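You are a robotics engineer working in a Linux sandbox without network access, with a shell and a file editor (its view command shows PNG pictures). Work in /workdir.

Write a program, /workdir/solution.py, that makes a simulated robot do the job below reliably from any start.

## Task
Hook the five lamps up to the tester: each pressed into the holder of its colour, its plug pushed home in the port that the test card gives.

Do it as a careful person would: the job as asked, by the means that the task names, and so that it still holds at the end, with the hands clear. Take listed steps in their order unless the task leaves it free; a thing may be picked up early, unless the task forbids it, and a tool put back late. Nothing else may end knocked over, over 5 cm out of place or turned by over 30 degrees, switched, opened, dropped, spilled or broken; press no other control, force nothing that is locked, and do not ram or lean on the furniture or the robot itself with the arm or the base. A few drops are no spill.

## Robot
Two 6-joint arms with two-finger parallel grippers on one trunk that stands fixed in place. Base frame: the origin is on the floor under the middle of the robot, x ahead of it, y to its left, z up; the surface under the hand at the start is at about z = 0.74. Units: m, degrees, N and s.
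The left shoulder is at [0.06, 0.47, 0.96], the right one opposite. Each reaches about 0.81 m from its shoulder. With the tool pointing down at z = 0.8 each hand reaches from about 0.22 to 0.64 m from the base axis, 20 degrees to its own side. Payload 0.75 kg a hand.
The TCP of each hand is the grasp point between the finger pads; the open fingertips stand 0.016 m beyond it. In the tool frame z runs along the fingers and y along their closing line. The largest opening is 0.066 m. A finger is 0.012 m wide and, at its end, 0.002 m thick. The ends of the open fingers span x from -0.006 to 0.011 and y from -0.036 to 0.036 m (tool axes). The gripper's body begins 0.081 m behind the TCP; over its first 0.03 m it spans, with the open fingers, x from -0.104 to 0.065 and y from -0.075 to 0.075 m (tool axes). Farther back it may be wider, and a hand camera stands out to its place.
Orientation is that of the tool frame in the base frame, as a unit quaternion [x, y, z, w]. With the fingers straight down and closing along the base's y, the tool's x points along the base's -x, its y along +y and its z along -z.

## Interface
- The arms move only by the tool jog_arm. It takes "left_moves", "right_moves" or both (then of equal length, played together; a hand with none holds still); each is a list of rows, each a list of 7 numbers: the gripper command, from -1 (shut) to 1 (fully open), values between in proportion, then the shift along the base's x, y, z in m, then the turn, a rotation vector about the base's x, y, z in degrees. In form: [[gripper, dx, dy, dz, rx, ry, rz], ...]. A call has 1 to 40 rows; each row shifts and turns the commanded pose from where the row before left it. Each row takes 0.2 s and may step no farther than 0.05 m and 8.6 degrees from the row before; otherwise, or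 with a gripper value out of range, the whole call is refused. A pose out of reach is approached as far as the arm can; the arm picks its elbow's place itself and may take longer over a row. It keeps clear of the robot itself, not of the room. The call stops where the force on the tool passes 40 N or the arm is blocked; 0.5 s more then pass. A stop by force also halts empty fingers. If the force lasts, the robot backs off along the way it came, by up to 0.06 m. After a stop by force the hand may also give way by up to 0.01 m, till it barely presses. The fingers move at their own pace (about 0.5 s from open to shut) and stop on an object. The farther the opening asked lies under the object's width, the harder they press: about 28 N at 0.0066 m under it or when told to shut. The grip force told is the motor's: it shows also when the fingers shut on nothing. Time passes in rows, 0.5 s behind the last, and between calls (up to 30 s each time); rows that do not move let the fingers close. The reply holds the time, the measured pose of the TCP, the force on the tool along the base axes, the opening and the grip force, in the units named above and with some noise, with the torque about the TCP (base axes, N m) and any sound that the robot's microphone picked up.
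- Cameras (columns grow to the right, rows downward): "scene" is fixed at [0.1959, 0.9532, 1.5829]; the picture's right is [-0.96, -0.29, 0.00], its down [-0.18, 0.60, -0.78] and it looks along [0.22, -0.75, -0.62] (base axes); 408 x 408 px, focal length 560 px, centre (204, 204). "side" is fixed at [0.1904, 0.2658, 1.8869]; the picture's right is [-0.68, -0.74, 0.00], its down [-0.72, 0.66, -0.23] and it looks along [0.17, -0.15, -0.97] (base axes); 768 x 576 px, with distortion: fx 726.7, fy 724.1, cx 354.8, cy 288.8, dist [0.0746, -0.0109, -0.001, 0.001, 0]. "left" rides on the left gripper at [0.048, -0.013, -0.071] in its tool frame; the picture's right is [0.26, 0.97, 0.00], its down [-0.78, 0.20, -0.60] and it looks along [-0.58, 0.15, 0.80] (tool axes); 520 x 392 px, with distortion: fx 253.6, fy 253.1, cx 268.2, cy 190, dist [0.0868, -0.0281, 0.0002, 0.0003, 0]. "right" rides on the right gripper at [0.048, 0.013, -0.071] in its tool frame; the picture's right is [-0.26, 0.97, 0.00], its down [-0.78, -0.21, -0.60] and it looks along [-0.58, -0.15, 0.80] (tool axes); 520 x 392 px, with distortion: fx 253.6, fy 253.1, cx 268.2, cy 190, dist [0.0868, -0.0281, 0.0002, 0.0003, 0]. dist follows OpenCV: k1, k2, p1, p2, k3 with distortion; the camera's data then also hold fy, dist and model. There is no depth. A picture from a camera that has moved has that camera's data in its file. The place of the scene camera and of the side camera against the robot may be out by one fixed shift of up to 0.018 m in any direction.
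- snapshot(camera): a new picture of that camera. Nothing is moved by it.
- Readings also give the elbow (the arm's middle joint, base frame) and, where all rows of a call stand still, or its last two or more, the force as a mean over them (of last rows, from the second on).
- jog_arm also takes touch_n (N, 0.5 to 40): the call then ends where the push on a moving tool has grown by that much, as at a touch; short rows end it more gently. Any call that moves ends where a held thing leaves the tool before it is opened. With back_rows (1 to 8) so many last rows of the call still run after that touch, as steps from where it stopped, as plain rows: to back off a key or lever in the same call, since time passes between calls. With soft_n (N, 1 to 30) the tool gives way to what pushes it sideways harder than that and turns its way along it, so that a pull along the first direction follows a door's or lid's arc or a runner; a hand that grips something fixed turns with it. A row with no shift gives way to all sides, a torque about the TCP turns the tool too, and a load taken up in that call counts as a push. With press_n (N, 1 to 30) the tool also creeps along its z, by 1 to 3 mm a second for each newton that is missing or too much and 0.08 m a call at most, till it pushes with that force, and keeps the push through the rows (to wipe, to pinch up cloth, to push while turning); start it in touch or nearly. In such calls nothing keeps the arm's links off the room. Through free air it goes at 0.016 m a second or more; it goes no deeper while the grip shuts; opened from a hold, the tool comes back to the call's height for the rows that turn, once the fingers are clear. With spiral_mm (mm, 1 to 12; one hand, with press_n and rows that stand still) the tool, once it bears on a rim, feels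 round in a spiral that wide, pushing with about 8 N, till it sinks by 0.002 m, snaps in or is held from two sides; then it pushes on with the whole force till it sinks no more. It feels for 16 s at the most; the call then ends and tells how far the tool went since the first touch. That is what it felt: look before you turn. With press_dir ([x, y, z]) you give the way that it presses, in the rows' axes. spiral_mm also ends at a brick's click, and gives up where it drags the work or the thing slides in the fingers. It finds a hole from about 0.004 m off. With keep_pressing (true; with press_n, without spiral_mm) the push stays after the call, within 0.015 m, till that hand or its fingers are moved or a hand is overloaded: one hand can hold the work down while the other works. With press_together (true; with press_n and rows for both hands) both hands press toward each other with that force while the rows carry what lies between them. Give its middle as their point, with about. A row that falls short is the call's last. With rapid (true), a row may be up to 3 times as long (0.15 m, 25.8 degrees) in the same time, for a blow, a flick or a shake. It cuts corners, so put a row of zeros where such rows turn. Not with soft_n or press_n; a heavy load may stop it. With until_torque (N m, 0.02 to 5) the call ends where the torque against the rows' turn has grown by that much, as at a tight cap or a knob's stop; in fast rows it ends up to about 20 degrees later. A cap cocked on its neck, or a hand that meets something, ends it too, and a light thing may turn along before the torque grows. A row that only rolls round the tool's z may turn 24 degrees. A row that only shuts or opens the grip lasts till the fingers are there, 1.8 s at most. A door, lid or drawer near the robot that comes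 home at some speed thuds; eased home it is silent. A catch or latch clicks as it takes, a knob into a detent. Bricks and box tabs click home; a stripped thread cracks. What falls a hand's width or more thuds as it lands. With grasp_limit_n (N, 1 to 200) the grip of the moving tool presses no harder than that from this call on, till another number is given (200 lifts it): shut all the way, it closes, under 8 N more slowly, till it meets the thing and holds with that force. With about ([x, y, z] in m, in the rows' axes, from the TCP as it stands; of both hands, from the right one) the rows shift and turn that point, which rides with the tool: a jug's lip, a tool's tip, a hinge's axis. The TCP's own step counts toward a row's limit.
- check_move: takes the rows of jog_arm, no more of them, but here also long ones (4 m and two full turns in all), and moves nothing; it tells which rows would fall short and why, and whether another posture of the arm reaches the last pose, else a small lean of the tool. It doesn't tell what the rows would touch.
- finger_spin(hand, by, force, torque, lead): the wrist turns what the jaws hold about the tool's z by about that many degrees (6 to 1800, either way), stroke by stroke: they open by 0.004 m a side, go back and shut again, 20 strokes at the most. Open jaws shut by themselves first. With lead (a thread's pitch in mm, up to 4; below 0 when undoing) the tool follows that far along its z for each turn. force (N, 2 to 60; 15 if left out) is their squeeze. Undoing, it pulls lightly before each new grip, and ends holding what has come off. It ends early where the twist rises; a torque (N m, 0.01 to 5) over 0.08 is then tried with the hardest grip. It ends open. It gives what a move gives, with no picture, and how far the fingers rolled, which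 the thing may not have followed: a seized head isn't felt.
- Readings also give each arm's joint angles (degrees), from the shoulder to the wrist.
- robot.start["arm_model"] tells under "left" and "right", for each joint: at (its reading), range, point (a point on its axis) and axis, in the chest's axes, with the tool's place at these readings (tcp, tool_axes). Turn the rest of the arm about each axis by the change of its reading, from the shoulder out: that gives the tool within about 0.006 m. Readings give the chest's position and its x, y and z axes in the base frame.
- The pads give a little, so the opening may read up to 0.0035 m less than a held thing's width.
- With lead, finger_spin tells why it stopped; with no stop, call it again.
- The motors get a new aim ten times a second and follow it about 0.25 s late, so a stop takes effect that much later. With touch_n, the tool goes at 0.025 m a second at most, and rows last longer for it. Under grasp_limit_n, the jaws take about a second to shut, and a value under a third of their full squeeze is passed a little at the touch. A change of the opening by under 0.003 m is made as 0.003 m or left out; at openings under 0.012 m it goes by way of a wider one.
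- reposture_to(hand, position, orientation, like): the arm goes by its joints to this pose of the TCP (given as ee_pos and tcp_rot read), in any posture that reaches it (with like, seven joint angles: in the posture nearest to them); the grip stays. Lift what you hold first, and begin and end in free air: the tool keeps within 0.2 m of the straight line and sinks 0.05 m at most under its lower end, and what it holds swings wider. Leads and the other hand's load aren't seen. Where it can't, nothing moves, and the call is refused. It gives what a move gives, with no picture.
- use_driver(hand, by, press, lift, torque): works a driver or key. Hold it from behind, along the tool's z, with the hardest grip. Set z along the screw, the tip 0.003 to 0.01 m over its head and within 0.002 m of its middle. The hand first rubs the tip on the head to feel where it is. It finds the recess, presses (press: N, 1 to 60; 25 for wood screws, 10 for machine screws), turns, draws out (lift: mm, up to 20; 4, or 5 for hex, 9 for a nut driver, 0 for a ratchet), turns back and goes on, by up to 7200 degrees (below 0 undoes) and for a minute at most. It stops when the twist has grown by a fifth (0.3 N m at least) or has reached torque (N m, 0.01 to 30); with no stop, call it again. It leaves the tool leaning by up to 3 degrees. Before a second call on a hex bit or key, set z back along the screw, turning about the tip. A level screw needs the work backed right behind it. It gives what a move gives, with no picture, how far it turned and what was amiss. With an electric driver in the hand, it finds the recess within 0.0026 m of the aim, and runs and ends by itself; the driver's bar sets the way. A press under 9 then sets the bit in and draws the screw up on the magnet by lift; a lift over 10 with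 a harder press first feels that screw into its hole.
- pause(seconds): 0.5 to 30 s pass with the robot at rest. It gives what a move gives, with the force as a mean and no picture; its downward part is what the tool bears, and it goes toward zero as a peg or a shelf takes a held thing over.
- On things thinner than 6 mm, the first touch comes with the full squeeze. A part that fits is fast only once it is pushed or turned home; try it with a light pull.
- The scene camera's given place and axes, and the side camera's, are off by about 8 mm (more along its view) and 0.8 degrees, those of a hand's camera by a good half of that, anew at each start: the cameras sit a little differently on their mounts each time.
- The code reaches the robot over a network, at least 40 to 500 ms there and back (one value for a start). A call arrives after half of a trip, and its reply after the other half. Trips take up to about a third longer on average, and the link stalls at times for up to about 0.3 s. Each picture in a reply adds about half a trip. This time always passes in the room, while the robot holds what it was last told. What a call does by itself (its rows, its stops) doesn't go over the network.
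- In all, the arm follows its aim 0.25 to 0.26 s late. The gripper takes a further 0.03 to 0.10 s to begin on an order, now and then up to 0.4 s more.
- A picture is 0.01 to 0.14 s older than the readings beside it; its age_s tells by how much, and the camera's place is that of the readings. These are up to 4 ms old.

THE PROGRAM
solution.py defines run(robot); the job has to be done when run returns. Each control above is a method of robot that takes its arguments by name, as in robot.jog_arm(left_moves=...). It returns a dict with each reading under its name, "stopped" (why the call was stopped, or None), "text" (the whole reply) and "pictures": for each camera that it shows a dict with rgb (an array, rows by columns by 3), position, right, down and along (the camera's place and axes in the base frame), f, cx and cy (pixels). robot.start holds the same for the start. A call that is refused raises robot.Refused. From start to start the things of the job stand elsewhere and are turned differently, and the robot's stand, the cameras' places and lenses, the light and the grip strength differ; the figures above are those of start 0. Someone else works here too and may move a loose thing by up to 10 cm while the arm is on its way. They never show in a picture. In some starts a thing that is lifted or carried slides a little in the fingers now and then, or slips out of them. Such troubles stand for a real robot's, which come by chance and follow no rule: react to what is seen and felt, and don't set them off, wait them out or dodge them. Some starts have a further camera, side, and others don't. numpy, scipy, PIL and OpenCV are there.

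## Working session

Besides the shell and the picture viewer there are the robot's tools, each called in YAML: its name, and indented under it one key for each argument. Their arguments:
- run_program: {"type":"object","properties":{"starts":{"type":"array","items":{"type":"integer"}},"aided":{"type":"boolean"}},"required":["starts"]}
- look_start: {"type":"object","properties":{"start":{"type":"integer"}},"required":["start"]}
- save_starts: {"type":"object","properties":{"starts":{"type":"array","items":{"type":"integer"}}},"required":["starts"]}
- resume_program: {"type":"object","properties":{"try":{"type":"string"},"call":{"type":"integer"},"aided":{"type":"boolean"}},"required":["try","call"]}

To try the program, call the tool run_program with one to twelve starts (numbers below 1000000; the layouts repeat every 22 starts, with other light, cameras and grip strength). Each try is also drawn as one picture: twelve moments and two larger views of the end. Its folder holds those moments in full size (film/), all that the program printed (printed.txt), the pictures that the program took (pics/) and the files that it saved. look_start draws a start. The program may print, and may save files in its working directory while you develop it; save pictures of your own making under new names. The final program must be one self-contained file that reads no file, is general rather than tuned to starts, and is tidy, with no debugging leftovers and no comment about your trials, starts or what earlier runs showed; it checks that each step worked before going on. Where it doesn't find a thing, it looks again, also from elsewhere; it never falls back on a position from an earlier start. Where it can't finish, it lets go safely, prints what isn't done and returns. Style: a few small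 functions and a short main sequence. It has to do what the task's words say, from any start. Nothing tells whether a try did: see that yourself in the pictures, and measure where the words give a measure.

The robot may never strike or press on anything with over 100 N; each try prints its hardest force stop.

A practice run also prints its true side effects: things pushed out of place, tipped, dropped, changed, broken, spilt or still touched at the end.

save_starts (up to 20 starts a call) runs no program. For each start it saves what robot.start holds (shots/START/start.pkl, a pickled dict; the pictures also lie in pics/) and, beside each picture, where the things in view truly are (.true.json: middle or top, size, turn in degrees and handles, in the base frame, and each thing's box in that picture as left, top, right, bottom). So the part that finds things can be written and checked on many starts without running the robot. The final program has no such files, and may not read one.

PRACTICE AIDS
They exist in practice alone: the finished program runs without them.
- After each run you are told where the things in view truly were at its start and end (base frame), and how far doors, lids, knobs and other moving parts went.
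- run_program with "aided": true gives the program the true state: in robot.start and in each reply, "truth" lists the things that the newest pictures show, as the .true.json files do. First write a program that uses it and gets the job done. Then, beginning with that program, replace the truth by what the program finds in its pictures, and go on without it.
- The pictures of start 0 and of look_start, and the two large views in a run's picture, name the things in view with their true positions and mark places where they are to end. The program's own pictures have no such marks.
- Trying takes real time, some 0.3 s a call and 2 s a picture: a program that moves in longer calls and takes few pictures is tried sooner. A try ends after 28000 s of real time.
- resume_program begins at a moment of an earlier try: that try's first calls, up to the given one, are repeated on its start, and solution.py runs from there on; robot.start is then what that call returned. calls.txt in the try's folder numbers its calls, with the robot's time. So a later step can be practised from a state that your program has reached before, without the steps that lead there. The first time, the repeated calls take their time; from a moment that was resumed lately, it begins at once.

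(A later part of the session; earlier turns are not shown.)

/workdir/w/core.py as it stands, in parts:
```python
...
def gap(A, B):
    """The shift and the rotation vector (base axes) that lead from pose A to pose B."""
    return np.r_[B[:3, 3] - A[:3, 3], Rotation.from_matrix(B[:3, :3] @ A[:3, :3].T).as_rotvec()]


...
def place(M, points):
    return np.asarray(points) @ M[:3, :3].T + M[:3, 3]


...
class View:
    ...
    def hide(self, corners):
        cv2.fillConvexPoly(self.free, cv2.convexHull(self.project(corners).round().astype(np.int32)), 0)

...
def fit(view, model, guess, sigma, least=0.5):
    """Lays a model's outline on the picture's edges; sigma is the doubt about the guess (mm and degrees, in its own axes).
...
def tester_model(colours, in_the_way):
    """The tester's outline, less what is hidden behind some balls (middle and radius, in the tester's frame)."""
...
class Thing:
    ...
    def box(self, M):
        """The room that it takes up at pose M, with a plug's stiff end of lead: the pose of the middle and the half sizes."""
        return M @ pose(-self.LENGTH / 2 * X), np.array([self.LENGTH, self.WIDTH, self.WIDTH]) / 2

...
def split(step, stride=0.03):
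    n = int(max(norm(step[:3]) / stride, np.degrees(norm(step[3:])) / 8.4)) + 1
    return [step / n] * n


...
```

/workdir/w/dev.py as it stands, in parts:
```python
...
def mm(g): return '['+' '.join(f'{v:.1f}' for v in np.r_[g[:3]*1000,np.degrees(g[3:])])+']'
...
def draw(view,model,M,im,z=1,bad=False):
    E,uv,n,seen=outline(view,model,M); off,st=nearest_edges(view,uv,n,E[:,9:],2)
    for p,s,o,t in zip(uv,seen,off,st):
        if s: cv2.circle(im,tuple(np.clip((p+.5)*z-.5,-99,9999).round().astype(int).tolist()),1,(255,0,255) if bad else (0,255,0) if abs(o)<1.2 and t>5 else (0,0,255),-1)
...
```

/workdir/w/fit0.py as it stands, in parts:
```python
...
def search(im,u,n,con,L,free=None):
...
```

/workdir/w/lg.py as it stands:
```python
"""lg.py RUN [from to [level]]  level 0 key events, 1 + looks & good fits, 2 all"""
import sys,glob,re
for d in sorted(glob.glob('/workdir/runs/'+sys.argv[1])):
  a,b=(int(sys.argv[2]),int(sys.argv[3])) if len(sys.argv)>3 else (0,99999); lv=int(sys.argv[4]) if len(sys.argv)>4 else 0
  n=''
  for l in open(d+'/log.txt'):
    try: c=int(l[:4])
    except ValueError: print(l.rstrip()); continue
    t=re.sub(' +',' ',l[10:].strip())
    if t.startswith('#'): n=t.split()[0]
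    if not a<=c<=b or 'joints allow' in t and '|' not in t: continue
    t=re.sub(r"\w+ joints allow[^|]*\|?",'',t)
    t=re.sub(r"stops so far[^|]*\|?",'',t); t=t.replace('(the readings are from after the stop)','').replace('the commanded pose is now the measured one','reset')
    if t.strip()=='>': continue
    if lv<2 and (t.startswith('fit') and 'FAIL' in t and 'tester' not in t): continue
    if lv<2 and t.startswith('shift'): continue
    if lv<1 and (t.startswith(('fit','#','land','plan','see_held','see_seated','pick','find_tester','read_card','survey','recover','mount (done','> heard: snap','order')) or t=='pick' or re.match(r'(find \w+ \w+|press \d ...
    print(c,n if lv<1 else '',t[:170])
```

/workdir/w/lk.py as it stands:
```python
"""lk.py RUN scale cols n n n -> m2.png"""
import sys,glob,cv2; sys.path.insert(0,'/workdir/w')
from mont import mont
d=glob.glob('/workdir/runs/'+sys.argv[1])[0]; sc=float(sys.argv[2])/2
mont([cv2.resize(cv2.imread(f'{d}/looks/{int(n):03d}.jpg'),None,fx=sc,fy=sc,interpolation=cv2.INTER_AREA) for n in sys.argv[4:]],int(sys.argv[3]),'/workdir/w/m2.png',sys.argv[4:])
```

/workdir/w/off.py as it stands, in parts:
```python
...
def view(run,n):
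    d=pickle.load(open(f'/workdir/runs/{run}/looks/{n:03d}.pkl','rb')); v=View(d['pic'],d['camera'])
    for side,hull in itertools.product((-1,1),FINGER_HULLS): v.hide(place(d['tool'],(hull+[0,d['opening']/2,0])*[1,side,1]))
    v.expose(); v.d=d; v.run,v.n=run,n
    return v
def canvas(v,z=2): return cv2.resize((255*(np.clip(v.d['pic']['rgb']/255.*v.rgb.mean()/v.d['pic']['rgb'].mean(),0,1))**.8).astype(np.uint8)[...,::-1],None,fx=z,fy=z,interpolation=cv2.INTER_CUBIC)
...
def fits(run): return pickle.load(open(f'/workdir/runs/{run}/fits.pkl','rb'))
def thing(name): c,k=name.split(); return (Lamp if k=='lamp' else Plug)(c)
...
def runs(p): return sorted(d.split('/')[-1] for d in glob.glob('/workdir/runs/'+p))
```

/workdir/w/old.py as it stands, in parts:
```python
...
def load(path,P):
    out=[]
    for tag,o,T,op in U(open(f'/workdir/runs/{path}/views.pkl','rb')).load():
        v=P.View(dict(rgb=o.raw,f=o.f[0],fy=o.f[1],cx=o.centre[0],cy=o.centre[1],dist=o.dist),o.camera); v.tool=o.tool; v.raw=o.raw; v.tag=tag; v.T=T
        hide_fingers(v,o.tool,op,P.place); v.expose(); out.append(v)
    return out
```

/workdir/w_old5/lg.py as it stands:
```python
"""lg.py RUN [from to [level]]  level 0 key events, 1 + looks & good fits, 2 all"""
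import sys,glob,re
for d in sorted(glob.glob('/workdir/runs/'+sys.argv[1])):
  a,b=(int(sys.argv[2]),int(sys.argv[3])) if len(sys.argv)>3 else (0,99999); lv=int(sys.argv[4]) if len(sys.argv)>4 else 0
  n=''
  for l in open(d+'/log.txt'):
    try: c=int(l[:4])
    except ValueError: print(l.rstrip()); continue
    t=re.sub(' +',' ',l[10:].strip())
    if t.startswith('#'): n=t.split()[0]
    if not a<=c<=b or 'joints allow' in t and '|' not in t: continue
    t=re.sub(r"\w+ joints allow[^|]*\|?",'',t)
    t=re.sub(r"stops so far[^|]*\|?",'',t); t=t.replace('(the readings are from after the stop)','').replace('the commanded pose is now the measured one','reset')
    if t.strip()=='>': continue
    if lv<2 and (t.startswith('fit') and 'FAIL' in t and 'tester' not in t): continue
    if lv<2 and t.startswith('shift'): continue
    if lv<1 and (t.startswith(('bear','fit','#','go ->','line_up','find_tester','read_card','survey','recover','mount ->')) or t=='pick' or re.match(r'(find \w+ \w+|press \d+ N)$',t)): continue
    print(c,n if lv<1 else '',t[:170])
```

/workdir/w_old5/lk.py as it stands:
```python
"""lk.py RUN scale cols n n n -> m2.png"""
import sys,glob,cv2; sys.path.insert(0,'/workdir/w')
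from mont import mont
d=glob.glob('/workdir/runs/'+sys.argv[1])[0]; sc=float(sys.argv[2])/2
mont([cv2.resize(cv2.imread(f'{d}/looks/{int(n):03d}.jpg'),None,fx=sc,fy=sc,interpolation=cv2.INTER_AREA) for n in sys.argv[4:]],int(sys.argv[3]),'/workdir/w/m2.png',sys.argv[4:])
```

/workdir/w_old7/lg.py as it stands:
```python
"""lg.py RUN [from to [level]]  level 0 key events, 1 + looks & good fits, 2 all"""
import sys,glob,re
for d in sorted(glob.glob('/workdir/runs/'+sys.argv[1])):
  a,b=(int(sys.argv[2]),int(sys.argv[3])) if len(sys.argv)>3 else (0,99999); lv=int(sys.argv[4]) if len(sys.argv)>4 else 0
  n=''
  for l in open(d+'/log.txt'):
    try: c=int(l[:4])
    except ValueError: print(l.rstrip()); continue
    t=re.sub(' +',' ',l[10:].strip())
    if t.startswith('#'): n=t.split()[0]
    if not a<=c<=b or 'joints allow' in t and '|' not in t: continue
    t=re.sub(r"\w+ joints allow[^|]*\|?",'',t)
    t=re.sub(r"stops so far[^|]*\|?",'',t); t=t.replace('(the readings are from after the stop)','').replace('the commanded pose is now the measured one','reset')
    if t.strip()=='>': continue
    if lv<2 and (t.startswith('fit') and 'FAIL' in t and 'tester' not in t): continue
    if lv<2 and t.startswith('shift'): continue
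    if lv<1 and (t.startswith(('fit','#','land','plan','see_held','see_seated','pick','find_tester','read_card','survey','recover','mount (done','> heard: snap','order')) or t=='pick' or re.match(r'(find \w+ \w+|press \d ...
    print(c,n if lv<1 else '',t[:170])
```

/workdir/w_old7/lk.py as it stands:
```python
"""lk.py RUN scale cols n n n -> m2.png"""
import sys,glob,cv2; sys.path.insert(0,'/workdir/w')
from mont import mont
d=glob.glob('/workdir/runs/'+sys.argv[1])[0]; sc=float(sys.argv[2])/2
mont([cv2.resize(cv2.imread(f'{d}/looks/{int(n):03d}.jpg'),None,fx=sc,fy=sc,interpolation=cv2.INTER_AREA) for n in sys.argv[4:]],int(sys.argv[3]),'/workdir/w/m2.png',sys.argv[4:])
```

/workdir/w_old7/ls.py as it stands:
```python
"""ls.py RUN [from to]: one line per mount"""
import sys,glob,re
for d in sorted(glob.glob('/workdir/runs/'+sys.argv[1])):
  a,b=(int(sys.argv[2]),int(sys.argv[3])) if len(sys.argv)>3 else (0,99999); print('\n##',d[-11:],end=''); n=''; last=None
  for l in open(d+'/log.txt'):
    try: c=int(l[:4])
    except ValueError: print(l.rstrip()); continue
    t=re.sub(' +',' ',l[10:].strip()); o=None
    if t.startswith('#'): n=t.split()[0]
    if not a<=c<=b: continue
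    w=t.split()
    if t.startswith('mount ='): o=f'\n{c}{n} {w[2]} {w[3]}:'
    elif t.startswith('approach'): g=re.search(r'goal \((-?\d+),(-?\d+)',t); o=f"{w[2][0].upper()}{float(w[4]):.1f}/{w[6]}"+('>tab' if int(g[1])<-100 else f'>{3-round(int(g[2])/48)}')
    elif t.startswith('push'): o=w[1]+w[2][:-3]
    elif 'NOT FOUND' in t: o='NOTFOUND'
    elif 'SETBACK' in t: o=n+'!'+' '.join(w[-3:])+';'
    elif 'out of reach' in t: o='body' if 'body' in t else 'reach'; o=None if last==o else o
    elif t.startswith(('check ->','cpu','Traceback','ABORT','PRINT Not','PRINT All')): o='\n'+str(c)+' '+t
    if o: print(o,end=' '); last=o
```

```bash
cd /workdir/w; python3 ls.py '036*' | cut -c1-260 | head -150
```

```text
## /036_start0
30#12 orange lamp: L0.5/115>1 SNAP11 
54#17 orange plug: L0.9/25>3 SNAP11 
90#24 red lamp: R3.3/150>2 LAID #29miss SNAP16 
135#32 red plug: R0.9/180>tab #35STOP #35!arm was stopped; R1.5/170>tab L1.4/30>1 FAIL13 L1.2/20>1 SNAP13 
226#50 green lamp: L1.9/135>5 LAID SNAP16 
256#55 green plug: NOTFOUND 
341#88 blue lamp: R1.4/135>4 LAID FAIL22 L1.7/130>4 SNAP13 
393#96 blue plug: NOTFOUND 
484#129 white lamp: L1.1/125>3 LAID SNAP11 
513#134 white plug: L1.9/25>5 #141!reach the tester; FAIL19 R1.9/30>5 SNAP20 
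585 check -> ['blue plug', 'green plug'] 
585#147 green plug: NOTFOUND 
671#180 blue plug: 
681 ABORT 
681 cpu 318 
## 036_start10
33#13 red lamp: R0.6/115>2 SNAP13 
62#18 red plug: R0.6/-15>tab R0.6/0>tab R0.6/25>1 #34!reach the tester; SNAP11 
125#34 green lamp: R3.8/135>5 reach LAID #45!where it was; #47!where it was; R1.5/145>5 SNAP20 
201#53 green plug: R0.7/25>4 SNAP11 
238#60 white lamp: L5.2/145>1 R0.6/120>3 SNAP11 
289#70 white plug: L0.7/25>tab R0.7/30>5 SNAP11 
344#80 orange lamp: R1.7/120>1 reach LAID SNAP13 
373#85 orange plug: R0.6/25>3 SNAP11 
408#92 blue lamp: R0.8/115>4 #97miss #100miss #103miss #106miss #109miss R1.8/140>4 R2.5/150>4 #123miss #126miss #129miss #132miss #136miss R3.4/150>4 #144miss #147miss #150miss #153miss #156miss #159!where it was; #161!where it was; #163!where it was; 
681 ABORT 
681 cpu 393 
## 036_start12
33#13 red lamp: R0.8/115>2 SNAP16 
59#18 red plug: R0.6/25>1 #25!reach the tester; SNAP13 
93#25 blue lamp: R0.6/115>4 SNAP16 
123#30 blue plug: R0.6/30>2 #37!reach the tester; SNAP13 
154#37 white lamp: L6.9/150>1 R1.2/140>3 LAID SNAP13 
219#53 white plug: R0.8/20>5 SNAP13 
259#60 green lamp: L3.0/140>1 R1.1/120>5 reach LAID SNAP22 
327#73 green plug: R1.4/20>4 #80STOP SNAP11 
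364#80 orange lamp: L3.0/140>1 reach LAID #85miss #85STOP R1.4/135>1 #92STOP FAIL24 R7.1/145>1 SNAP9 
453#95 orange plug: R0.9/25>3 SNAP15 
497 check -> [] 
498 PRINT All five lamps are hooked up. 
498 cpu 220 
## 036_start13
36#14 orange lamp: L0.5/115>1 SNAP16 
62#19 orange plug: L0.9/25>3 SNAP11 
102#26 green lamp: L1.5/135>5 LAID SNAP9 
131#31 green plug: L0.8/25>4 SNAP15 
170#38 red lamp: R1.0/115>2 LAID SNAP9 
200#43 red plug: R1.1/180>tab L0.9/35>1 SNAP19 
256#54 white lamp: L0.8/125>3 LAID SNAP13 
285#59 white plug: L2.1/25>5 SNAP16 
329#66 blue lamp: R0.6/115>4 SNAP13 
357#71 blue plug: R1.4/25>2 SNAP11 
400 check -> [] 
401 PRINT All five lamps are hooked up. 
401 cpu 185 
## 036_start14
20#8 orange lamp: L0.5/115>1 SNAP16 
47#13 orange plug: L0.8/25>3 SNAP13 
82#20 green lamp: L1.1/125>5 LAID SNAP13 
114#25 green plug: L0.8/25>4 SNAP13 
151#32 red lamp: R2.6/140>2 LAID SNAP16 
183#37 red plug: R0.6/180>tab L0.8/25>1 #43!was not gripped; L1.7/35>1 SNAP13 
255#52 white lamp: L0.7/115>3 LAID SNAP13 
284#57 white plug: L1.3/25>5 #64!reach the tester; SNAP11 
317#64 blue lamp: R1.2/120>4 reach LAID SNAP13 
357#69 blue plug: R1.1/10>tab R0.6/-15>tab L1.4/25>2 SNAP13 
494 check -> [] 
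495 PRINT All five lamps are hooked up. 
495 cpu 232 
## 036_start16
41#16 red lamp: R1.0/125>2 LAID SNAP13 
70#21 red plug: R1.7/25>1 #27miss #31!reach the tester; SNAP13 
113#31 green lamp: L1.4/135>5 LAID SNAP11 
143#36 green plug: L0.8/25>4 SNAP9 
177#43 orange lamp: L1.1/110>1 LAID SNAP16 
211#49 orange plug: L0.5/25>3 SNAP13 
249#56 blue lamp: R1.0/115>4 reach LAID SNAP11 
284#61 blue plug: NOTFOUND 
352#94 white lamp: L0.6/115>3 LAID SNAP16 
383#99 white plug: L2.2/25>5 SNAP18 
426 check -> ['blue plug'] 
426#108 blue plug: NOTFOUND 
500 check -> ['blue plug'] 
501 PRINT Not done: blue plug 
501 cpu 325 
## /036_start4
20#9 green lamp: L1.4/130>1 R0.9/115>5 SNAP13 
67#19 green plug: R0.7/25>4 SNAP11 
101#26 red lamp: R0.6/115>2 SNAP16 
129#31 red plug: R0.5/30>1 #38!reach the tester; FAIL13 R1.2/20>1 #42!reach the tester; SNAP11 
184#42 white lamp: L1.4/135>1 R0.8/115>3 SNAP11 
235#52 white plug: R1.9/25>5 FAIL15 R1.6/35>5 SNAP11 
300#63 orange lamp: L1.2/130>1 LAID SNAP23 
335#68 orange plug: NOTFOUND 
407#101 blue lamp: R0.9/115>4 LAID SNAP11 
437#106 blue plug: R0.6/25>2 SNAP13 
478 check -> ['orange plug'] 
478#114 orange plug: NOTFOUND 
554 check -> ['orange plug'] 
555 PRINT Not done: orange plug 
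555 cpu 357 
## /036_start5
30#12 orange lamp: L0.6/115>1 SNAP11 
54#17 orange plug: L0.8/25>3 SNAP11 
95#24 red lamp: R1.0/115>2 LAID SNAP11 
126#29 red plug: R3.3/25>1 #36!reach the tester; SNAP11 
155#36 white lamp: L0.8/125>3 LAID SNAP13 
185#41 white plug: L2.9/25>5 SNAP15 
222#48 green lamp: L1.5/135>5 LAID SNAP20 
255#53 green plug: L1.0/25>4 SNAP18 
297#60 blue lamp: R0.7/115>4 reach LAID SNAP13 
333#65 blue plug: NOTFOUND 
407 check -> ['blue plug'] 
407#100 blue plug: NOTFOUND 
481 check -> ['blue plug'] 
482 PRINT Not done: blue plug 
482 cpu 299 
## /036_start6
20#8 red lamp: R1.2/130>2 SNAP13 
46#13 red plug: R1.7/30>1 #20!reach the tester; SNAP13 
77#20 orange lamp: L0.8/125>1 SNAP11 
104#25 orange plug: L1.4/30>3 SNAP11 
147#32 green lamp: L1.4/135>3 R0.8/120>5 LAID SNAP11 
198#42 green plug: R1.0/30>4 SNAP13 
241#50 blue lamp: R0.6/115>4 LAID SNAP11 
271#55 blue plug: R2.4/30>2 SNAP17 
313#62 white lamp: L1.8/135>3 LAID SNAP6 
342#67 white plug: L1.9/25>5 #76!was not gripped; R2.4/195>tab #93!was not gripped; #101!where it was; #108!where it was; R1.5/25>5 #117!the white plug; 
476 ABORT 
476 cpu 378 
## /036_start7
20#8 orange lamp: L0.5/115>1 SNAP16 
46#13 orange plug: L0.8/25>3 SNAP15 
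87#20 green lamp: L1.6/130>5 LAID SNAP22 
122#25 green plug: L1.0/25>4 SNAP13 
160#32 white lamp: L0.9/125>3 LAID SNAP16 
191#37 white plug: L0.5/170>tab L1.3/30>5 #47!reach the tester; SNAP13 
239#47 blue lamp: R0.9/125>4 LAID SNAP16 
270#52 blue plug: R2.3/30>2 #59STOP FAIL24 #64STOP FAIL22 L0.9/30>2 SNAP21 
376#68 red lamp: R2.3/140>2 SNAP18 
403#73 red plug: R0.6/25>tab L1.2/30>1 SNAP11 
458 check -> [] 
459 PRINT All five lamps are hooked up. 
459 cpu 194 
## /036_start8
24#10 red lamp: R0.6/115>2 SNAP11 
51#16 red plug: R0.8/30>1 #23!reach the tester; FAIL18 L1.2/30>1 SNAP13 
115#27 green lamp: L1.3/115>1 R1.0/125>5 SNAP11 
```

View /workdir/runs/036_start0/film.png

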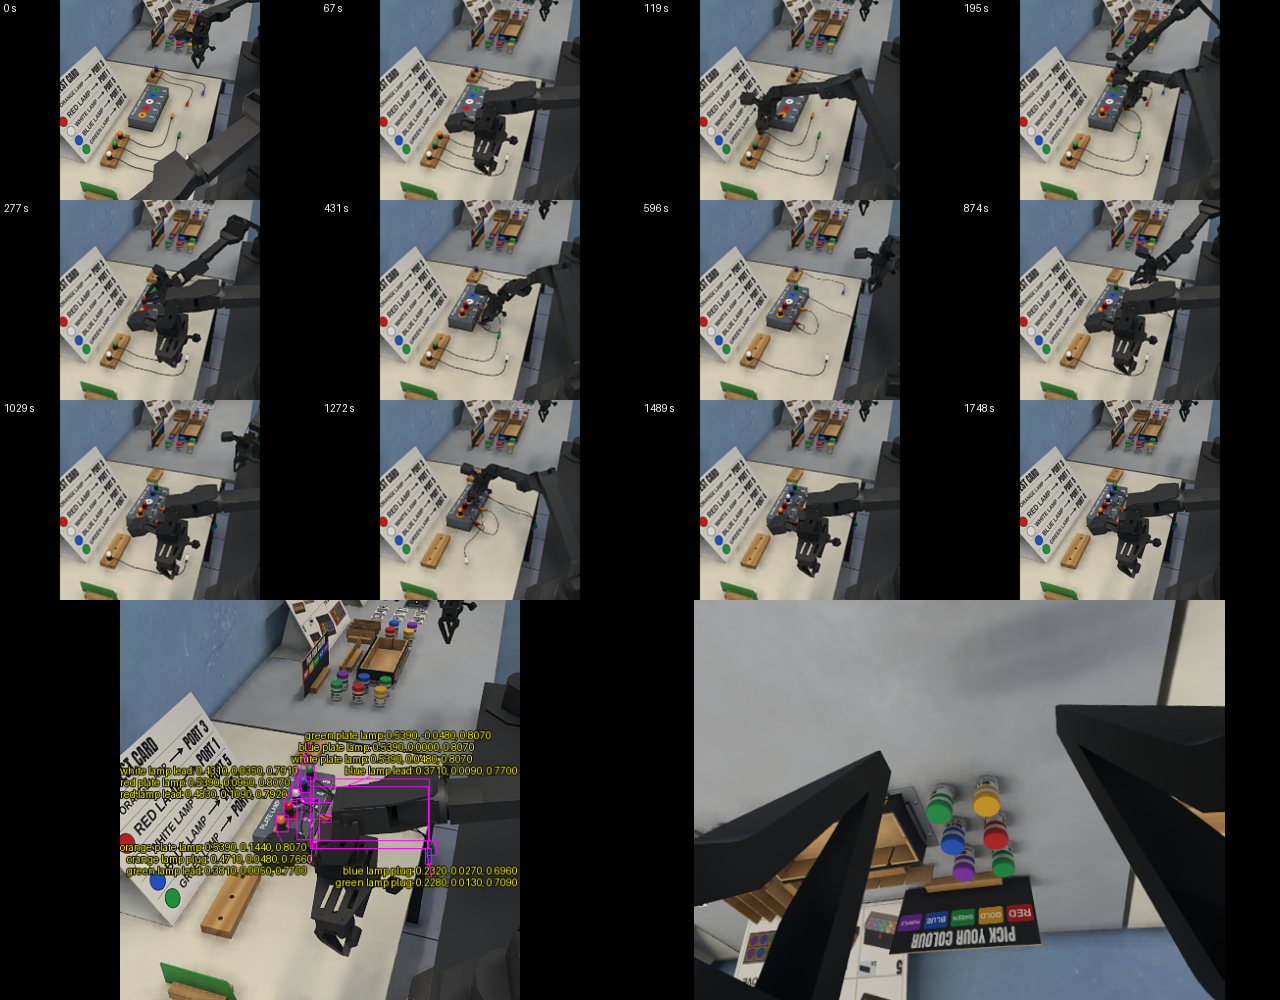

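```bash
cd /workdir/w; cat t68.py; cat t69.py; python3 t69.py '036*' 2>&1 | cut -c1-170 | head -70
```

```text
from off import *
import inspect
for run in runs(sys.argv[1]):
    out=run[9:]+': '; j0=None
    for l in open(f'/workdir/runs/{run}/log.txt'):
        if 'mount ==' in l and l.strip().endswith('lamp'):
            c=int(l[:4]); col=l.split()[-2]
            job=pickle.load(open(f'/workdir/runs/{run}/state_{c}.pkl','rb'))
            for t in job.things: t.failures=[]
            j0=j0 or job; job.racks=np.array([l.pose[:2,3] for l in j0.lamps.values() if l.pose is not None])
            lamp=job.lamps[col]; plug=job.plugs[col]
            if lamp.pose is None: continue
            m=job.plan(lamp)
            if m.goal is not lamp.home: m=job.best_move(lamp,job.tester@m.goal,lamp.home)
            H=[]; job.hover=lambda p,*a:H.append(p); t0=time.time()
            job.lay_out(lamp,m.arm); dt=time.time()-t0
            b=job.best_move(plug,plug.pose,plug.home)
            out+=f"{col[0]}{m.arm.side[0].upper()}{'*' if H else ' '}({plug.pose[0,3]*100:.0f},{plug.pose[1,3]*100:.0f} h{heading(plug.pose[:3,0]):.0f}) u{job.unfit(plug,plug.pose):.1f} {b.arm.side[0].upper()}{b.cost:.1f}/{b.angle}; "
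    print(out,f'{dt:.0f}s')
from off import *
for run in runs(sys.argv[1]):
    L=open(f'/workdir/runs/{run}/log.txt').read().split('\n'); out=run[9:]+': '; pend=None; n=0
    for l in L:
        t=l[10:].strip()
        if t.startswith('#'): n=int(t.split()[0][1:])
        if t.startswith('mount ='): col,kind=t.split()[-2:]
        if t.startswith(('laid','left (')): pend=(t[:4],[float(x) for x in re.findall(r'-?\d+',t)],col)
        if t.startswith('find ->') and pend and kind=='plug' and col==pend[2]:
            tr=None
            for m in range(n,n-33 if 'NOT' in t else n-1,-1):
                d=pickle.load(open(f'/workdir/runs/{run}/looks/{m:03d}.pkl','rb'))['truth']
                if col+' lamp plug' in d: tr=d[col+' lamp plug']
                if col+' plate lamp' in d: H=np.array(d[col+' plate lamp']['centre'])
            f=[float(x) for x in re.findall(r'-?\d+',t.split(' true')[0])]
            p=pend[1]; s=f"{col[0]}{'*' if pend[0]=='laid' else '-'}({p[0]/10:.0f},{p[1]/10:.0f} h{p[3]:.0f})>"
            if tr:
                c=np.array(tr['centre']); s+=f"({c[0]*100:.0f},{c[1]*100:.0f},{c[2]*1000-746:.0f} h{f[3] if f else 999:.0f} t{tr['tilt']-90})"
                try: s+=f"r{norm((c-H)[:2])*100:.0f}"
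                except NameError: pass
            out+=s+'; '; pend=None
            try: del H
            except NameError: pass
    print(out.replace('h999','NF'))
0: o-(42,4 h-83)>(41,6,0 h-74 t0)r15; r*(27,-3 h-153)>(30,-4,0 h164 t0)r27; g*(25,3 h164)>(23,2,-45 NF t-70)r31; b*(26,8 h164)>(24,3,-53 NF t-82)r30; w*(46,32 h104)>(45,3
10: r-(34,-24 h96)>(38,-25,0 h132 t0)r18; g-(26,-6 h132)>(25,-7,0 h153 t0)r30; w-(26,3 h138)>(27,3,0 h-171 t0)r30; o*(38,-35 h-118)>(38,-33,2 h-114 t-11)r29; 
12: r-(48,-16 h76)>(46,-18,0 h95 t0)r12; b-(40,-26 h77)>(39,-27,0 h87 t0)r20; w*(28,-14 h175)>(34,-14,0 h82 t0)r23; g*(30,-23 h175)>(29,-20,0 h-163 t0)r30; o-(27,1 h165)>
13: o-(34,-3 h-89)>(33,-3,0 h-82 t0)r17; g*(41,17 h92)>(39,19,0 h67 t0)r31; r*(32,-24 h-118)>(29,-24,0 h-110 t0)r32; w*(38,26 h102)>(36,27,0 h114 t0)r30; b-(27,-26 h107)>
14: o-(40,5 h-88)>(39,8,0 h-83 t0)r14; g*(45,24 h94)>(43,27,5 h129 t-24)r30; r*(29,-10 h-137)>(30,-13,0 h-158 t0)r31; w*(41,33 h103)>(39,34,0 h120 t0)r29; b*(42,28 h103)>
16: r*(36,-22 h-102)>(32,-25,0 h-86 t0)r33; g*(33,20 h107)>(31,19,0 h64 t0)r29; o*(26,34 h123)>(30,29,0 h69 t0)r22; b*(38,25 h98)>(50,-0,0 NF t0)r8; w*(37,28 h105)>(35,29
4: g-(33,-1 h127)>(29,-1,0 h139 t0)r32; r-(28,-14 h76)>(27,-16,0 h117 t0)r22; w-(29,6 h134)>(26,6,0 h155 t0)r32; o*(24,13 h143)>(21,12,0 NF t0)r32; b*(31,4 h128)>(31,3,0 
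5: o-(32,-2 h-93)>(31,-2,0 h-81 t0)r16; r*(32,-25 h-113)>(29,-25,0 h-117 t0)r31; w*(38,28 h97)>(35,27,0 h118 t0)r30; g*(37,17 h97)>(34,16,0 h64 t0)r29; b*(38,21 h97)>(50,
6: r-(33,-4 h76)>(33,-6,0 h107 t0)r19; o-(38,-9 h-72)>(38,-8,0 h-84 t0)r19; g*(25,2 h145)>(23,4,0 h155 t0)r32; b*(26,7 h146)>(25,8,0 h120 t0)r31; w*(24,7 h156)>(18,-0,-23
7: o-(34,-0 h-81)>(34,2,0 h-90 t0)r19; g*(42,21 h105)>(41,24,0 h83 t0)r31; w*(37,29 h114)>(36,31,0 h138 t0)r31; b*(25,-18 h-146)>(24,-18,0 h178 t0)r32; r-(25,-5 h-158)>(2
8: r-(30,-13 h90)>(29,-15,0 h135 t0)r20; g-(29,3 h129)>(27,2,0 h168 t0)r29; o-(32,-9 h-95)>(32,-8,0 h-100 t0)r18; b*(26,9 h132)>(27,8,0 h94 t0)r29; w*(25,14 h132)>(18,1,-
9: g*(28,2 h142)>(31,5,1 h173 t-5)r29; o-(38,2 h-102)>(37,4,0 h-111 t0)r19; r*(27,8 h157)>(26,9,0 h152 t0)r31; w*(25,4 h156)>(26,8,0 h158 t0)r31; b*(26,3 h152)>(25,3,0 h1
```

```bash
cd /workdir; python3 - <<'E'
import json,glob,numpy as np
for s in range(22):
    T={}
    for f in glob.glob(f'shots/{s}/pics/*.true.json')+glob.glob(f'shots/{s}/*.true.json'):
        d=json.load(open(f))
        d=d if isinstance(d,list) else d.get('things',d)
        for t in d: T[t['name']]=t
    t=T.get('lamp tester')
    g=lambda n: '(%3.0f,%4.0f)'%tuple(np.array(T[n]['centre'][:2])*1000) if n in T else '(   ,    )'
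    print(s,g('lamp tester'),'%4.0f'%((t['yaw']+180)%180-90),'L',*[g(c+' plate lamp') for c in ('white','green','orange','red','blue')],'P',*[g(c+' lamp plug') for c in ('white','green','orange','red','blue')])
print(list(T))
E
```

```text
Traceback (most recent call last):
  File "<stdin>", line 10, in <module>
TypeError: 'NoneType' object is not subscriptable
```

```bash
cd /workdir; ls shots/0 shots/0/pics | head -20; ls shots | wc -l; python3 - <<'E'
import pickle
d=pickle.load(open('shots/0/start.pkl','rb')); print(d.keys())
E
ls runs/036_start0/looks | head -3; ls runs | wc -l; du -sh runs
```

```text
shots/0:
pics
start.pkl

shots/0/pics:
000_left.json
000_left.png
000_left.true.json
000_right.json
000_right.png
000_right.true.json
000_scene.json
000_scene.png
000_scene.true.json
000_side.json
000_side.png
000_side.true.json
40
dict_keys(['stopped', 'text', 'time', 'left_ee_pos', 'left_tcp_rot', 'left_ft_force', 'left_torque', 'left_opening', 'left_grasp_force', 'left_joint angles', 'left_elbow', 'right_ee_pos', 'right_tcp_rot', 'right_ft_force', 'right_torque', 'right_opening', 'right_grasp_force', 'right_joint angles', 'right_elbow', 'chest position', 'chest axes', 'pictures', 'arm_model'])
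001.jpg
001.pkl
002.jpg
82
4.0G	runs
```

```bash
cd /workdir; head -c 600 shots/0/pics/000_scene.true.json; echo; cat > w/layouts.py <<'E'
import json,glob,numpy as np
def layout(s):
    T={}
    for f in glob.glob(f'/workdir/shots/{s}/pics/*.true.json')+glob.glob(f'/workdir/shots/{s+22}/pics/*.true.json'):
        d=json.load(open(f))
        d=d if isinstance(d,list) else d.get('things',d)
        for t in d: T.setdefault(t['name'],t)
    return T
if __name__=='__main__':
  for s in range(22):
    T=layout(s); t=T.get('lamp tester')
    g=lambda n: '(%2.0f,%3.0f)'%tuple(np.array(T[n]['centre'][:2])*100) if n in T else '(  ,   )'
    print('%2d'%s,g('lamp tester'),'%4.0f'%((t['yaw']+180)%180-90) if t else '    ','L',*[g(c+' plate lamp') for c in ('white','green','orange','red','blue')],'P',*[g(c+' lamp plug') for c in ('white','green','orange','red','blue')])
E
python3 w/layouts.py
```

```text
{"time_s": 0.0, "things": [{"name": "orange lamp lead", "centre": [0.454, 0.211, 0.747], "corners": [[0.42, 0.081, 0.746], [0.42, 0.081, 0.746], [0.568, 0.267, 0.77], [0.462, 0.262, 0.742]], "top_z": 0.771, "box": [131, 243, 228, 301]}, {"name": "orange plate lamp", "centre": [0.583, 0.267, 0.774], "size": [0.021, 0.021, 0.052], "yaw": -88.0, "tilt": 0, "foot_top_z": [0.748, 0.8], "box": [117, 266, 131, 285]}, {"name": "orange lamp plug", "centre": [0.42, 0.06, 0.746], "size": [0.012, 0.012, 0.046], "yaw": -89.0, "tilt": 90, "foot_top_z": [0.74, 0.752], "box": [226, 230, 233, 243]}, {"name": "
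 0 (53,  5)    0 L (58, 38) (58, 32) (58, 27) (60,-19) (60,-25) P (30, 28) (36, 17) (42,  6) (38, -4) (32,-15)
 1 (50, -7)    4 L (59, 23) (57, 18) (55, 13) (55,-30) (55,-35) P (30, 25) (31, 13) (32,  1) (34,-14) (28,-25)
 2 (  ,   )      L (53, 15) (54, 10) (55,  4) (55,-33) (56,-38) P (27,  1) (35, -9) (42,-19) (32,-20) (27,-32)
 3 (52, -0)  -17 L (52, 37) (52, 31) (53, 26) (54,-24) (54,-30) P (25, 25) (31, 15) (37,  4) (34, -7) (27,-17)
 4 (49,-15)    8 L (49, 25) (50, 19) (51, 14) (46,-35) (45,-41) P (23, 11) (30,  1) (38, -9) (27,-16) (20,-26)
 5 (43, -2)   -6 L (48, 28) (48, 23) (48, 17) (47,-21) (48,-27) P (20, 20) (25,  9) (30, -2) (24, -9) (19,-20)
 6 (51, -6)  -12 L (48, 25) (50, 20) (50, 15) (51,-26) (50,-31) P (23, 11) (30,  2) (38, -8) (33, -6) (25,-15)
 7 (50,  4)    0 L (45, 36) (46, 30) (47, 25) (47,-18) (48,-23) P (19, 22) (27, 12) (34,  2) (24, -4) (19,-15)
 8 (  ,   )      L (53, 20) (52, 15) (52,  9) (50,-31) (50,-36) P (24, 15) (28,  3) (32, -8) (29,-15) (23,-26)
 9 (53, -6)  -15 L (62, 30) (61, 24) (59, 19) (54,-28) (54,-33) P (33, 28) (35, 16) (38,  4) (31,-13) (26,-24)
10 (49,-17)   -6 L (55, 13) (54,  7) (54,  2) (62,-36) (63,-41) P (26,  4) (32, -7) (37,-18) (38,-25) (34,-36)
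11 (47,-10)    8 L (51, 23) (51, 18) (51, 12) (48,-28) (49,-33) P (23, 16) (28,  5) (32, -7) (22,-20) (20,-32)
12 (  ,   )      L (61, 17) (59, 12) (58,  6) (65,-37) (63,-42) P (31, 16) (34,  4) (36, -8) (46,-18) (38,-27)
13 (45, -2)  -12 L (51, 27) (51, 22) (51, 16) (54,-24) (55,-29) P (23, 19) (28,  8) (33, -3) (28,-15) (26,-27)
14 (  ,   )      L (53, 41) (54, 35) (54, 30) (61,-15) (63,-20) P (26, 30) (32, 19) (38,  8) (35,-10) (34,-22)
15 (50,  1)   -5 L (52, 40) (53, 35) (54, 30) (56,-25) (55,-31) P (26, 27) (33, 17) (40,  7) (35, -8) (28,-18)
16 (42,  2)    2 L (51, 33) (51, 27) (51, 22) (48,-17) (48,-22) P (23, 24) (28, 13) (33,  2) (24, -4) (20,-15)
17 (49,  5)    9 L (46, 41) (47, 35) (48, 30) (48,-17) (47,-22) P (20, 28) (26, 18) (33,  8) (27,  0) (20,-10)
18 (  ,   )      L (50, 35) (52, 30) (53, 24) (58,-31) (57,-36) P (26, 19) (34, 10) (42,  1) (41,-11) (32,-20)
19 (50, -4)  -12 L (53, 26) (52, 21) (51, 16) (54,-27) (54,-33) P (24, 21) (28,  9) (32, -2) (31,-13) (26,-24)
20 (  ,   )      L (46, 22) (48, 17) (49, 12) (52,-39) (51,-45) P (22,  7) (30, -3) (38,-12) (34,-20) (26,-29)
21 (  ,   )      L (51, 33) (50, 27) (49, 22) (52,-23) (52,-28) P (22, 31) (25, 19) (27,  7) (32, -5) (25,-16)
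```

```bash
cd /workdir/w; python3 lg.py 036_start10 125 165 1 | cut -c1-150; python3 lk.py 036_start10 0.42 3 36 37 38 39 40 41
```

```text
125  mount =========== green lamp
125  plan -> right cost 5.41 angle 140 rolls -40,0 goal (0,-96,2 h0 e-90)
127  #35 look right [494. 27. 852.] [ 50. 44. 79. -42. 8. 50.]
127  fit tester 0.00 (477,-182,783 h-13 e-3) FAIL
127  fit green lamp 0.89 (549,59,764 h136 e-84) d[-2.1 3.2 -1.2 -0.0 4.7 1.2]
127  fit green lamp 0.89 (549,59,764 h136 e-84) d[-2.4 -6.5 -18.7 -0.0 4.7 1.2]
127  fit orange lamp 0.93 (543,5,761 h128 e-84) d[1.2 2.5 2.9 0.0 1.1 1.3]
127  fit white lamp 0.91 (554,113,769 h121 e-84) d[-7.2 -8.7 -8.0 0.0 3.6 2.8]
127  fit white lamp 0.50 (594,162,743 h125 e6) d[-2.3 5.2 -7.5 -0.2 -6.2 -7.2]
127  fit white lamp 0.88 (549,59,764 h133 e-85) d[-3.2 -16.8 -31.0 0.0 4.2 1.9]
127  plan -> right cost 3.75 angle 135 rolls -50,-70 goal (0,-96,2 h0 e-90)
127  approach -> right cost 3.75 angle 135 rolls -50,-70 goal (0,-96,2 h0 e-90)
128  > right hand out of reach, approached as far as the arm can: row 1 (row 1: the arm can't take that pose from this posture; short by 0.019 m and 5
130  land -> off [1.7 -0.4 -1.2 -0.4 -0.2 0.6]
131  #36 look right [533. 35. 814.] [ 45. 55. 61. 23. 20. -21.]
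131  fit green lamp 0.90 (551,61,770 h133 e-85) d[-6.3 1.8 1.0 0.0 -0.6 -0.1]
135  land -> off [-0.9 0.1 -0.9 -0.0 -1.2 0.6]
136  pick -> opening 0.0194 off [-1.4 -0.0 1.4 -0.0 -0.0 0.0]
141  laid (261,-61,746 h132 e0)
143  #37 look right [ 394. -348. 875.] [ -2. 6. 138. 76. 43. -121.]
143  fit green lamp 0.79 (392,-345,848 h119 e-84) d[-0.2 0.3 -3.2 0.0 -1.1 -0.1]
143  see_held -> [-0.2 0.3 -3.2 0.0 -1.1 -0.1]
143  fit tester 0.22 (477,-182,783 h-13 e-3) FAIL
143  find_tester
145  #38 look right [ 430. -187. 988.] [40. 17. 81. -7. 75. 42.]
145  fit tester 0.85 (480,-156,795 h-10 e-3) d[-4.3 -1.0 0.2 3.9 3.4 1.9]
145  find_tester -> (480,-156,795 h-10 e-3)['orange', 'red', 'white', 'blue', 'green']
147  #39 look right [ 408. -323. 878.] [ 2. 8. 133. 76. 43. -117.]
147  fit green lamp 0.81 (407,-320,852 h124 e-84) d[0.1 0.1 -0.3 0.0 0.3 0.3]
147  see_held -> [-0.2 0.3 -3.5 0.0 -0.8 0.1]
147  fit tester 0.21 (480,-156,795 h-10 e-3) FAIL
147  find_tester
149  #40 look right [ 432. -158. 998.] [43. 21. 73. -7. 80. 44.]
149  fit tester 0.85 (476,-155,792 h-10 e-4) d[8.9 -1.5 -2.6 3.7 3.7 2.2]
149  find_tester -> (476,-155,792 h-10 e-4)['orange', 'red', 'white', 'blue', 'green']
151  #41 look right [ 406. -321. 877.] [ 3. 8. 134. 76. 43. -118.]
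151  fit green lamp 0.84 (404,-319,850 h122 e-84) d[0.1 -0.0 -0.0 0.0 0.0 -0.1]
151  see_held -> [-0.1 0.3 -3.5 0.0 -0.8 -0.0]
151  fit tester 0.20 (476,-155,792 h-10 e-4) FAIL
151  find_tester
153  #42 look right [ 429. -161. 996.] [43. 21. 74. -7. 79. 44.]
153  fit tester 0.84 (476,-156,793 h-10 e-4) d[6.0 -6.6 -12.1 3.7 3.6 2.1]
153  find_tester -> (476,-156,793 h-10 e-4)['orange', 'red', 'white', 'blue', 'green']
153  PRINT the tester could not be made out; trying again
153  recover
154  set_down
156  #43 look right [ 267. -170. 903.] [ 60. 6. 115. -11. 55. 67.]
156  fit tester 0.83 (476,-183,784 h-12 e-4) d[4.2 -27.5 -6.7 -1.2 -0.1 -2.4]
159  land -> off [0.3 0.1 1.7 -0.1 0.8 -0.1]
159  set_down -> (292,-263,746 h145 e-53)
161  find green lamp
163  #44 look right [ 225. -259. 934.] [ 58. -15. 132. -9. 58. 62.]
163  fit tester 0.98 (480,-182,787 h-12 e-4) d[4.3 2.2 2.7 0.1 0.2 0.5]
163  fit green lamp 0.85 (269,-256,750 h142 e9) d[-2.9 -0.7 -0.1 -0.1 -8.8 -2.4]
163  find -> (269,-256,750 h142 e9) true [0.298, -0.269, 0.751] tilt 90
163  plan -> right cost 1.96 angle 150 rolls -180,20 goal (0,-96,2 h0 e-90)
165  #45 look right [ 333. -305. 832.] [ 13. 24. 113. 31. 71. 34.]
165  fit tester 0.10 (480,-182,787 h-12 e-4) FAIL
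165  !! SETBACK the green lamp is not where it was
165  PRINT the green lamp is not where it was; trying again
165  recover
```

View /workdir/w/m2.png

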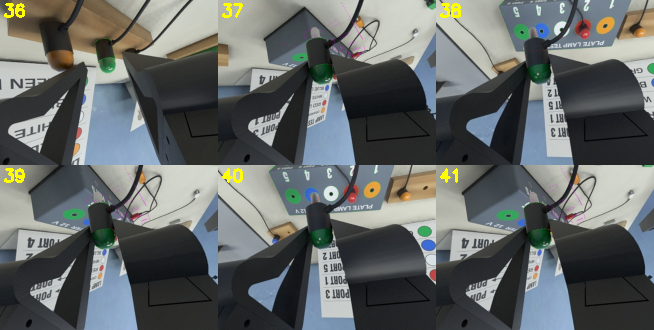

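```bash
cd /workdir/w; cat > t70.py <<'E'
from off import *
import collections
R=collections.defaultdict(list)
for run in runs('03[3-9]*')+runs('04*'):
    cur=None
    for l in open(f'/workdir/runs/{run}/log.txt'):
        t=l[10:].strip()
        if t.startswith('mount ='): name=' '.join(t.split()[-2:])
        if t.startswith(('approach ->','reconsider')):
            m=re.search(r'(\w+) cost ([\d.]+) angle (-?\d+) rolls (-?\d+),(-?\d+) goal \((-?\d+),(-?\d+)',t)
            if t.startswith('reconsider') and cur: cur['put']=int(m[5]); continue
            cur=dict(run=run[:3]+'/'+run[9:],name=name,arm=m[1][0],cost=float(m[2]),angle=int(m[3]),pick=int(m[4]),put=int(m[5]),k=3-round(int(m[7])/48),tab=int(m[6])<-100,sh=[],miss=0,held=False,res='')
            if not cur['tab']: R[name.split()[1]].append(cur)
        if cur:
            if t.startswith('pick ->'): cur['held']=True
            if t.startswith('fit tester') and cur['held']: cur['sh'].append(float(t.split()[2]))
            if t.startswith('poke MISS'): cur['miss']+=1
            if t.startswith('poke in'): cur['held']=False
            if t.startswith('push'): cur['res']+=t.split()[1]+t.split()[2]
            if t.startswith(('recover','mount')): cur['held']=False
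for c in sorted(R['lamp'],key=lambda c:-abs(c['put']))[:45]: print(c['run'],c['name'][0],c['arm'],c['cost'],c['angle'],c['pick'],c['put'],'k',c['k'],c['sh'][:6],'miss',c['miss'],c['res'])
print(len(R['lamp']))
E
python3 t70.py
```

```text
036/10 g r 3.75 135 -50 -70 k 5 [0.22, 0.85, 0.21, 0.85, 0.2, 0.84] miss 0 
034/11 w l 2.55 130 50 60 k 3 [0.79, 0.86, 0.8] miss 0 FAIL22.0N
034/17 w l 1.54 115 40 60 k 3 [0.88, 0.82, 0.72] miss 0 SNAP14.5N
034/8 w l 2.72 125 0 60 k 3 [0.83, 0.81, 0.74, 0.8, 0.81, 0.77] miss 1 SNAP9.5N
036/8 w l 1.84 120 0 60 k 3 [0.9, 0.85, 0.84] miss 0 SNAP9.1N
034/11 b r 0.81 115 30 50 k 4 [0.88, 0.75, 0.72] miss 0 SNAP14.5N
034/17 g l 1.93 125 50 50 k 5 [0.88, 0.86, 0.84] miss 0 SNAP12.0N
034/4 o l 1.99 135 10 50 k 1 [0.84, 0.87, 0.89] miss 0 SNAP14.5N
036/12 w l 6.86 150 50 50 k 1 [0.14, 0.82, 0.26, 0.81, 0.24, 0.83] miss 0 
036/14 r r 2.62 140 0 -50 k 2 [0.86, 0.78, 0.85] miss 0 SNAP16.0N
036/16 o l 1.15 110 30 50 k 1 [0.9, 0.82, 0.56, 0.48] miss 0 SNAP16.0N
034/2 o l 2.13 130 20 40 k 1 [0.85, 0.87, 0.85] miss 0 SNAP14.5N
036/10 o r 1.68 120 -30 -40 k 1 [0.88, 0.83, 0.9] miss 0 SNAP13.7N
036/10 b r 0.83 115 30 40 k 4 [0.82, 0.79, 0.77, 0.81, 0.81, 0.74] miss 5 
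036/12 g l 3.05 140 0 40 k 1 [0.82, 0.84, 0.84, 0.82] miss 0 
036/12 g r 1.15 120 -40 -40 k 5 [0.87, 0.83, 0.86] miss 0 SNAP22.9N
036/12 o l 3.02 140 0 40 k 1 [0.8, 0.82, 0.8] miss 1 
036/9 r r 1.1 115 0 -40 k 2 [0.88, 0.83, 0.82] miss 0 FAIL22.9N
034/0 r r 3.03 145 10 -30 k 2 [0.79, 0.83, 0.8, 0.84] miss 0 SNAP19.5N
034/13 r r 1.03 115 -10 -30 k 2 [0.85, 0.88, 0.85] miss 0 SNAP9.5N
034/2 g l 1.8 135 0 30 k 1 [0.9, 0.93, 0.91] miss 0 
034/2 g r 0.91 115 -30 -30 k 5 [0.89, 0.91, 0.91] miss 0 SNAP14.5N
034/2 w l 1.88 140 0 30 k 1 [0.86, 0.89, 0.87] miss 0 
034/4 g l 1.39 130 -10 30 k 1 [0.91, 0.94, 0.91] miss 0 
034/4 w l 1.37 130 -10 30 k 1 [0.88, 0.92, 0.88] miss 0 
034/9 r r 1.28 140 -180 -30 k 2 [] miss 0 
034/9 r r 1.24 140 -180 -30 k 2 [] miss 0 
034/9 r r 1.25 140 -180 -30 k 2 [] miss 0 
034/9 r r 1.32 145 -180 -30 k 2 [] miss 0 
034/9 r r 1.28 140 -180 -30 k 2 [] miss 0 
036/0 r r 3.28 150 10 -30 k 2 [0.8, 0.82, 0.85, 0.83, 0.83, 0.89] miss 1 SNAP16.0N
036/13 r r 1.04 115 -10 -30 k 2 [0.87, 0.9, 0.85] miss 0 SNAP9.1N
036/14 b r 1.18 120 -10 -30 k 4 [0.83, 0.91, 0.86] miss 0 SNAP13.7N
036/4 g l 1.39 130 -10 30 k 1 [0.91, 0.95, 0.9] miss 0 
036/4 w l 1.36 135 -10 30 k 1 [0.84, 0.91, 0.86] miss 0 
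036/4 o l 1.25 130 0 30 k 1 [0.86, 0.92, 0.85] miss 0 SNAP23.4N
036/5 g l 1.51 135 -10 30 k 5 [0.83, 0.85, 0.78] miss 0 SNAP20.6N
036/7 r r 2.32 140 10 -30 k 2 [0.89, 0.88, 0.88] miss 0 SNAP18.3N
036/8 g l 1.28 115 10 30 k 1 [0.92, 0.95, 0.91] miss 0 
036/9 r r 1.97 125 -20 -30 k 2 [] miss 0 SNAP6.9N
034/11 g l 0.8 115 0 20 k 1 [0.94, 0.95, 0.93] miss 0 
034/11 o l 0.73 115 10 20 k 1 [0.89, 0.94, 0.91] miss 0 SNAP12.0N
034/13 g l 1.48 135 -10 20 k 5 [0.84, 0.91, 0.94, 0.85] miss 0 SNAP7.0N
034/16 r r 1.03 125 0 -20 k 2 [0.85, 0.94, 0.93] miss 0 SNAP14.5N
034/16 g l 1.35 130 -10 20 k 5 [0.81, 0.86, 0.82] miss 0 SNAP12.0N
146
```

```bash
cd /workdir/w; cat > t71.py <<'E'
from off import *
cols=['orange','red','white','blue','green']; ims=[]
for run,ns in (('036_start10',(37,39,41)),('036_start12',range(39,47))):
    F=fits(run)
    for n in ns:
        f=[x for x in F if x[0]==n and x[1]=='tester']
        if not f or f[0][4] is not None: continue
        v=view(run,n); h=[x for x in F if x[0]==n and 'lamp' in x[1] and x[4] is not None]
        if h:
            t=thing(h[0][1]); middle,half=t.box(h[0][4]); v.hide(place(middle,half*list(itertools.product((-1,1),repeat=3))))
        model=tester_model(cols,[]); g=f[0][2]; out=[]
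        for d in (8,14,20,28):
            M,s=fit(v,model,g,[d]*3+[3]*3,0.3); out.append((s,M))
            print(run,n,d,round(s,2),M is not None and mm(gap(g,M)))
        s,M=max(out,key=lambda x:x[0]); im=canvas(v,1); draw(v,model,g if M is None else M,im,1,M is None); ims.append(im)
cv2.imwrite('m2.png',np.vstack([np.hstack(ims[:3]),np.hstack(ims[3:6])]))
E
python3 t71.py
```

```text
036_start10 37 8 0.27 False
036_start10 37 14 0.16 False
036_start10 37 20 0.2 False
036_start10 37 28 0.16 False
036_start10 39 8 0.27 False
036_start10 39 14 0.34 [-25.0 29.6 -5.0 -12.4 -7.3 2.3]
036_start10 39 20 0.21 False
036_start10 39 28 0.13 False
036_start10 41 8 0.34 [-15.0 3.6 6.8 -12.6 2.9 3.1]
036_start10 41 14 0.21 False
036_start10 41 20 0.25 False
036_start10 41 28 0.23 False
036_start12 41 8 0.14 False
036_start12 41 14 0.23 False
036_start12 41 20 0.23 False
036_start12 41 28 0.24 False
036_start12 43 8 0.15 False
036_start12 43 14 0.74 [-12.6 21.3 -28.6 2.8 5.1 -1.5]
036_start12 43 20 0.73 [-12.6 21.4 -28.6 2.8 5.1 -1.5]
036_start12 43 28 0.26 False
036_start12 45 8 0.16 False
036_start12 45 14 0.66 [-4.4 25.5 -26.3 2.8 4.9 -1.3]
036_start12 45 20 0.66 [-4.5 25.6 -26.3 2.8 4.9 -1.3]
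036_start12 45 28 0.66 [-4.4 25.6 -26.3 2.8 4.9 -1.3]
```

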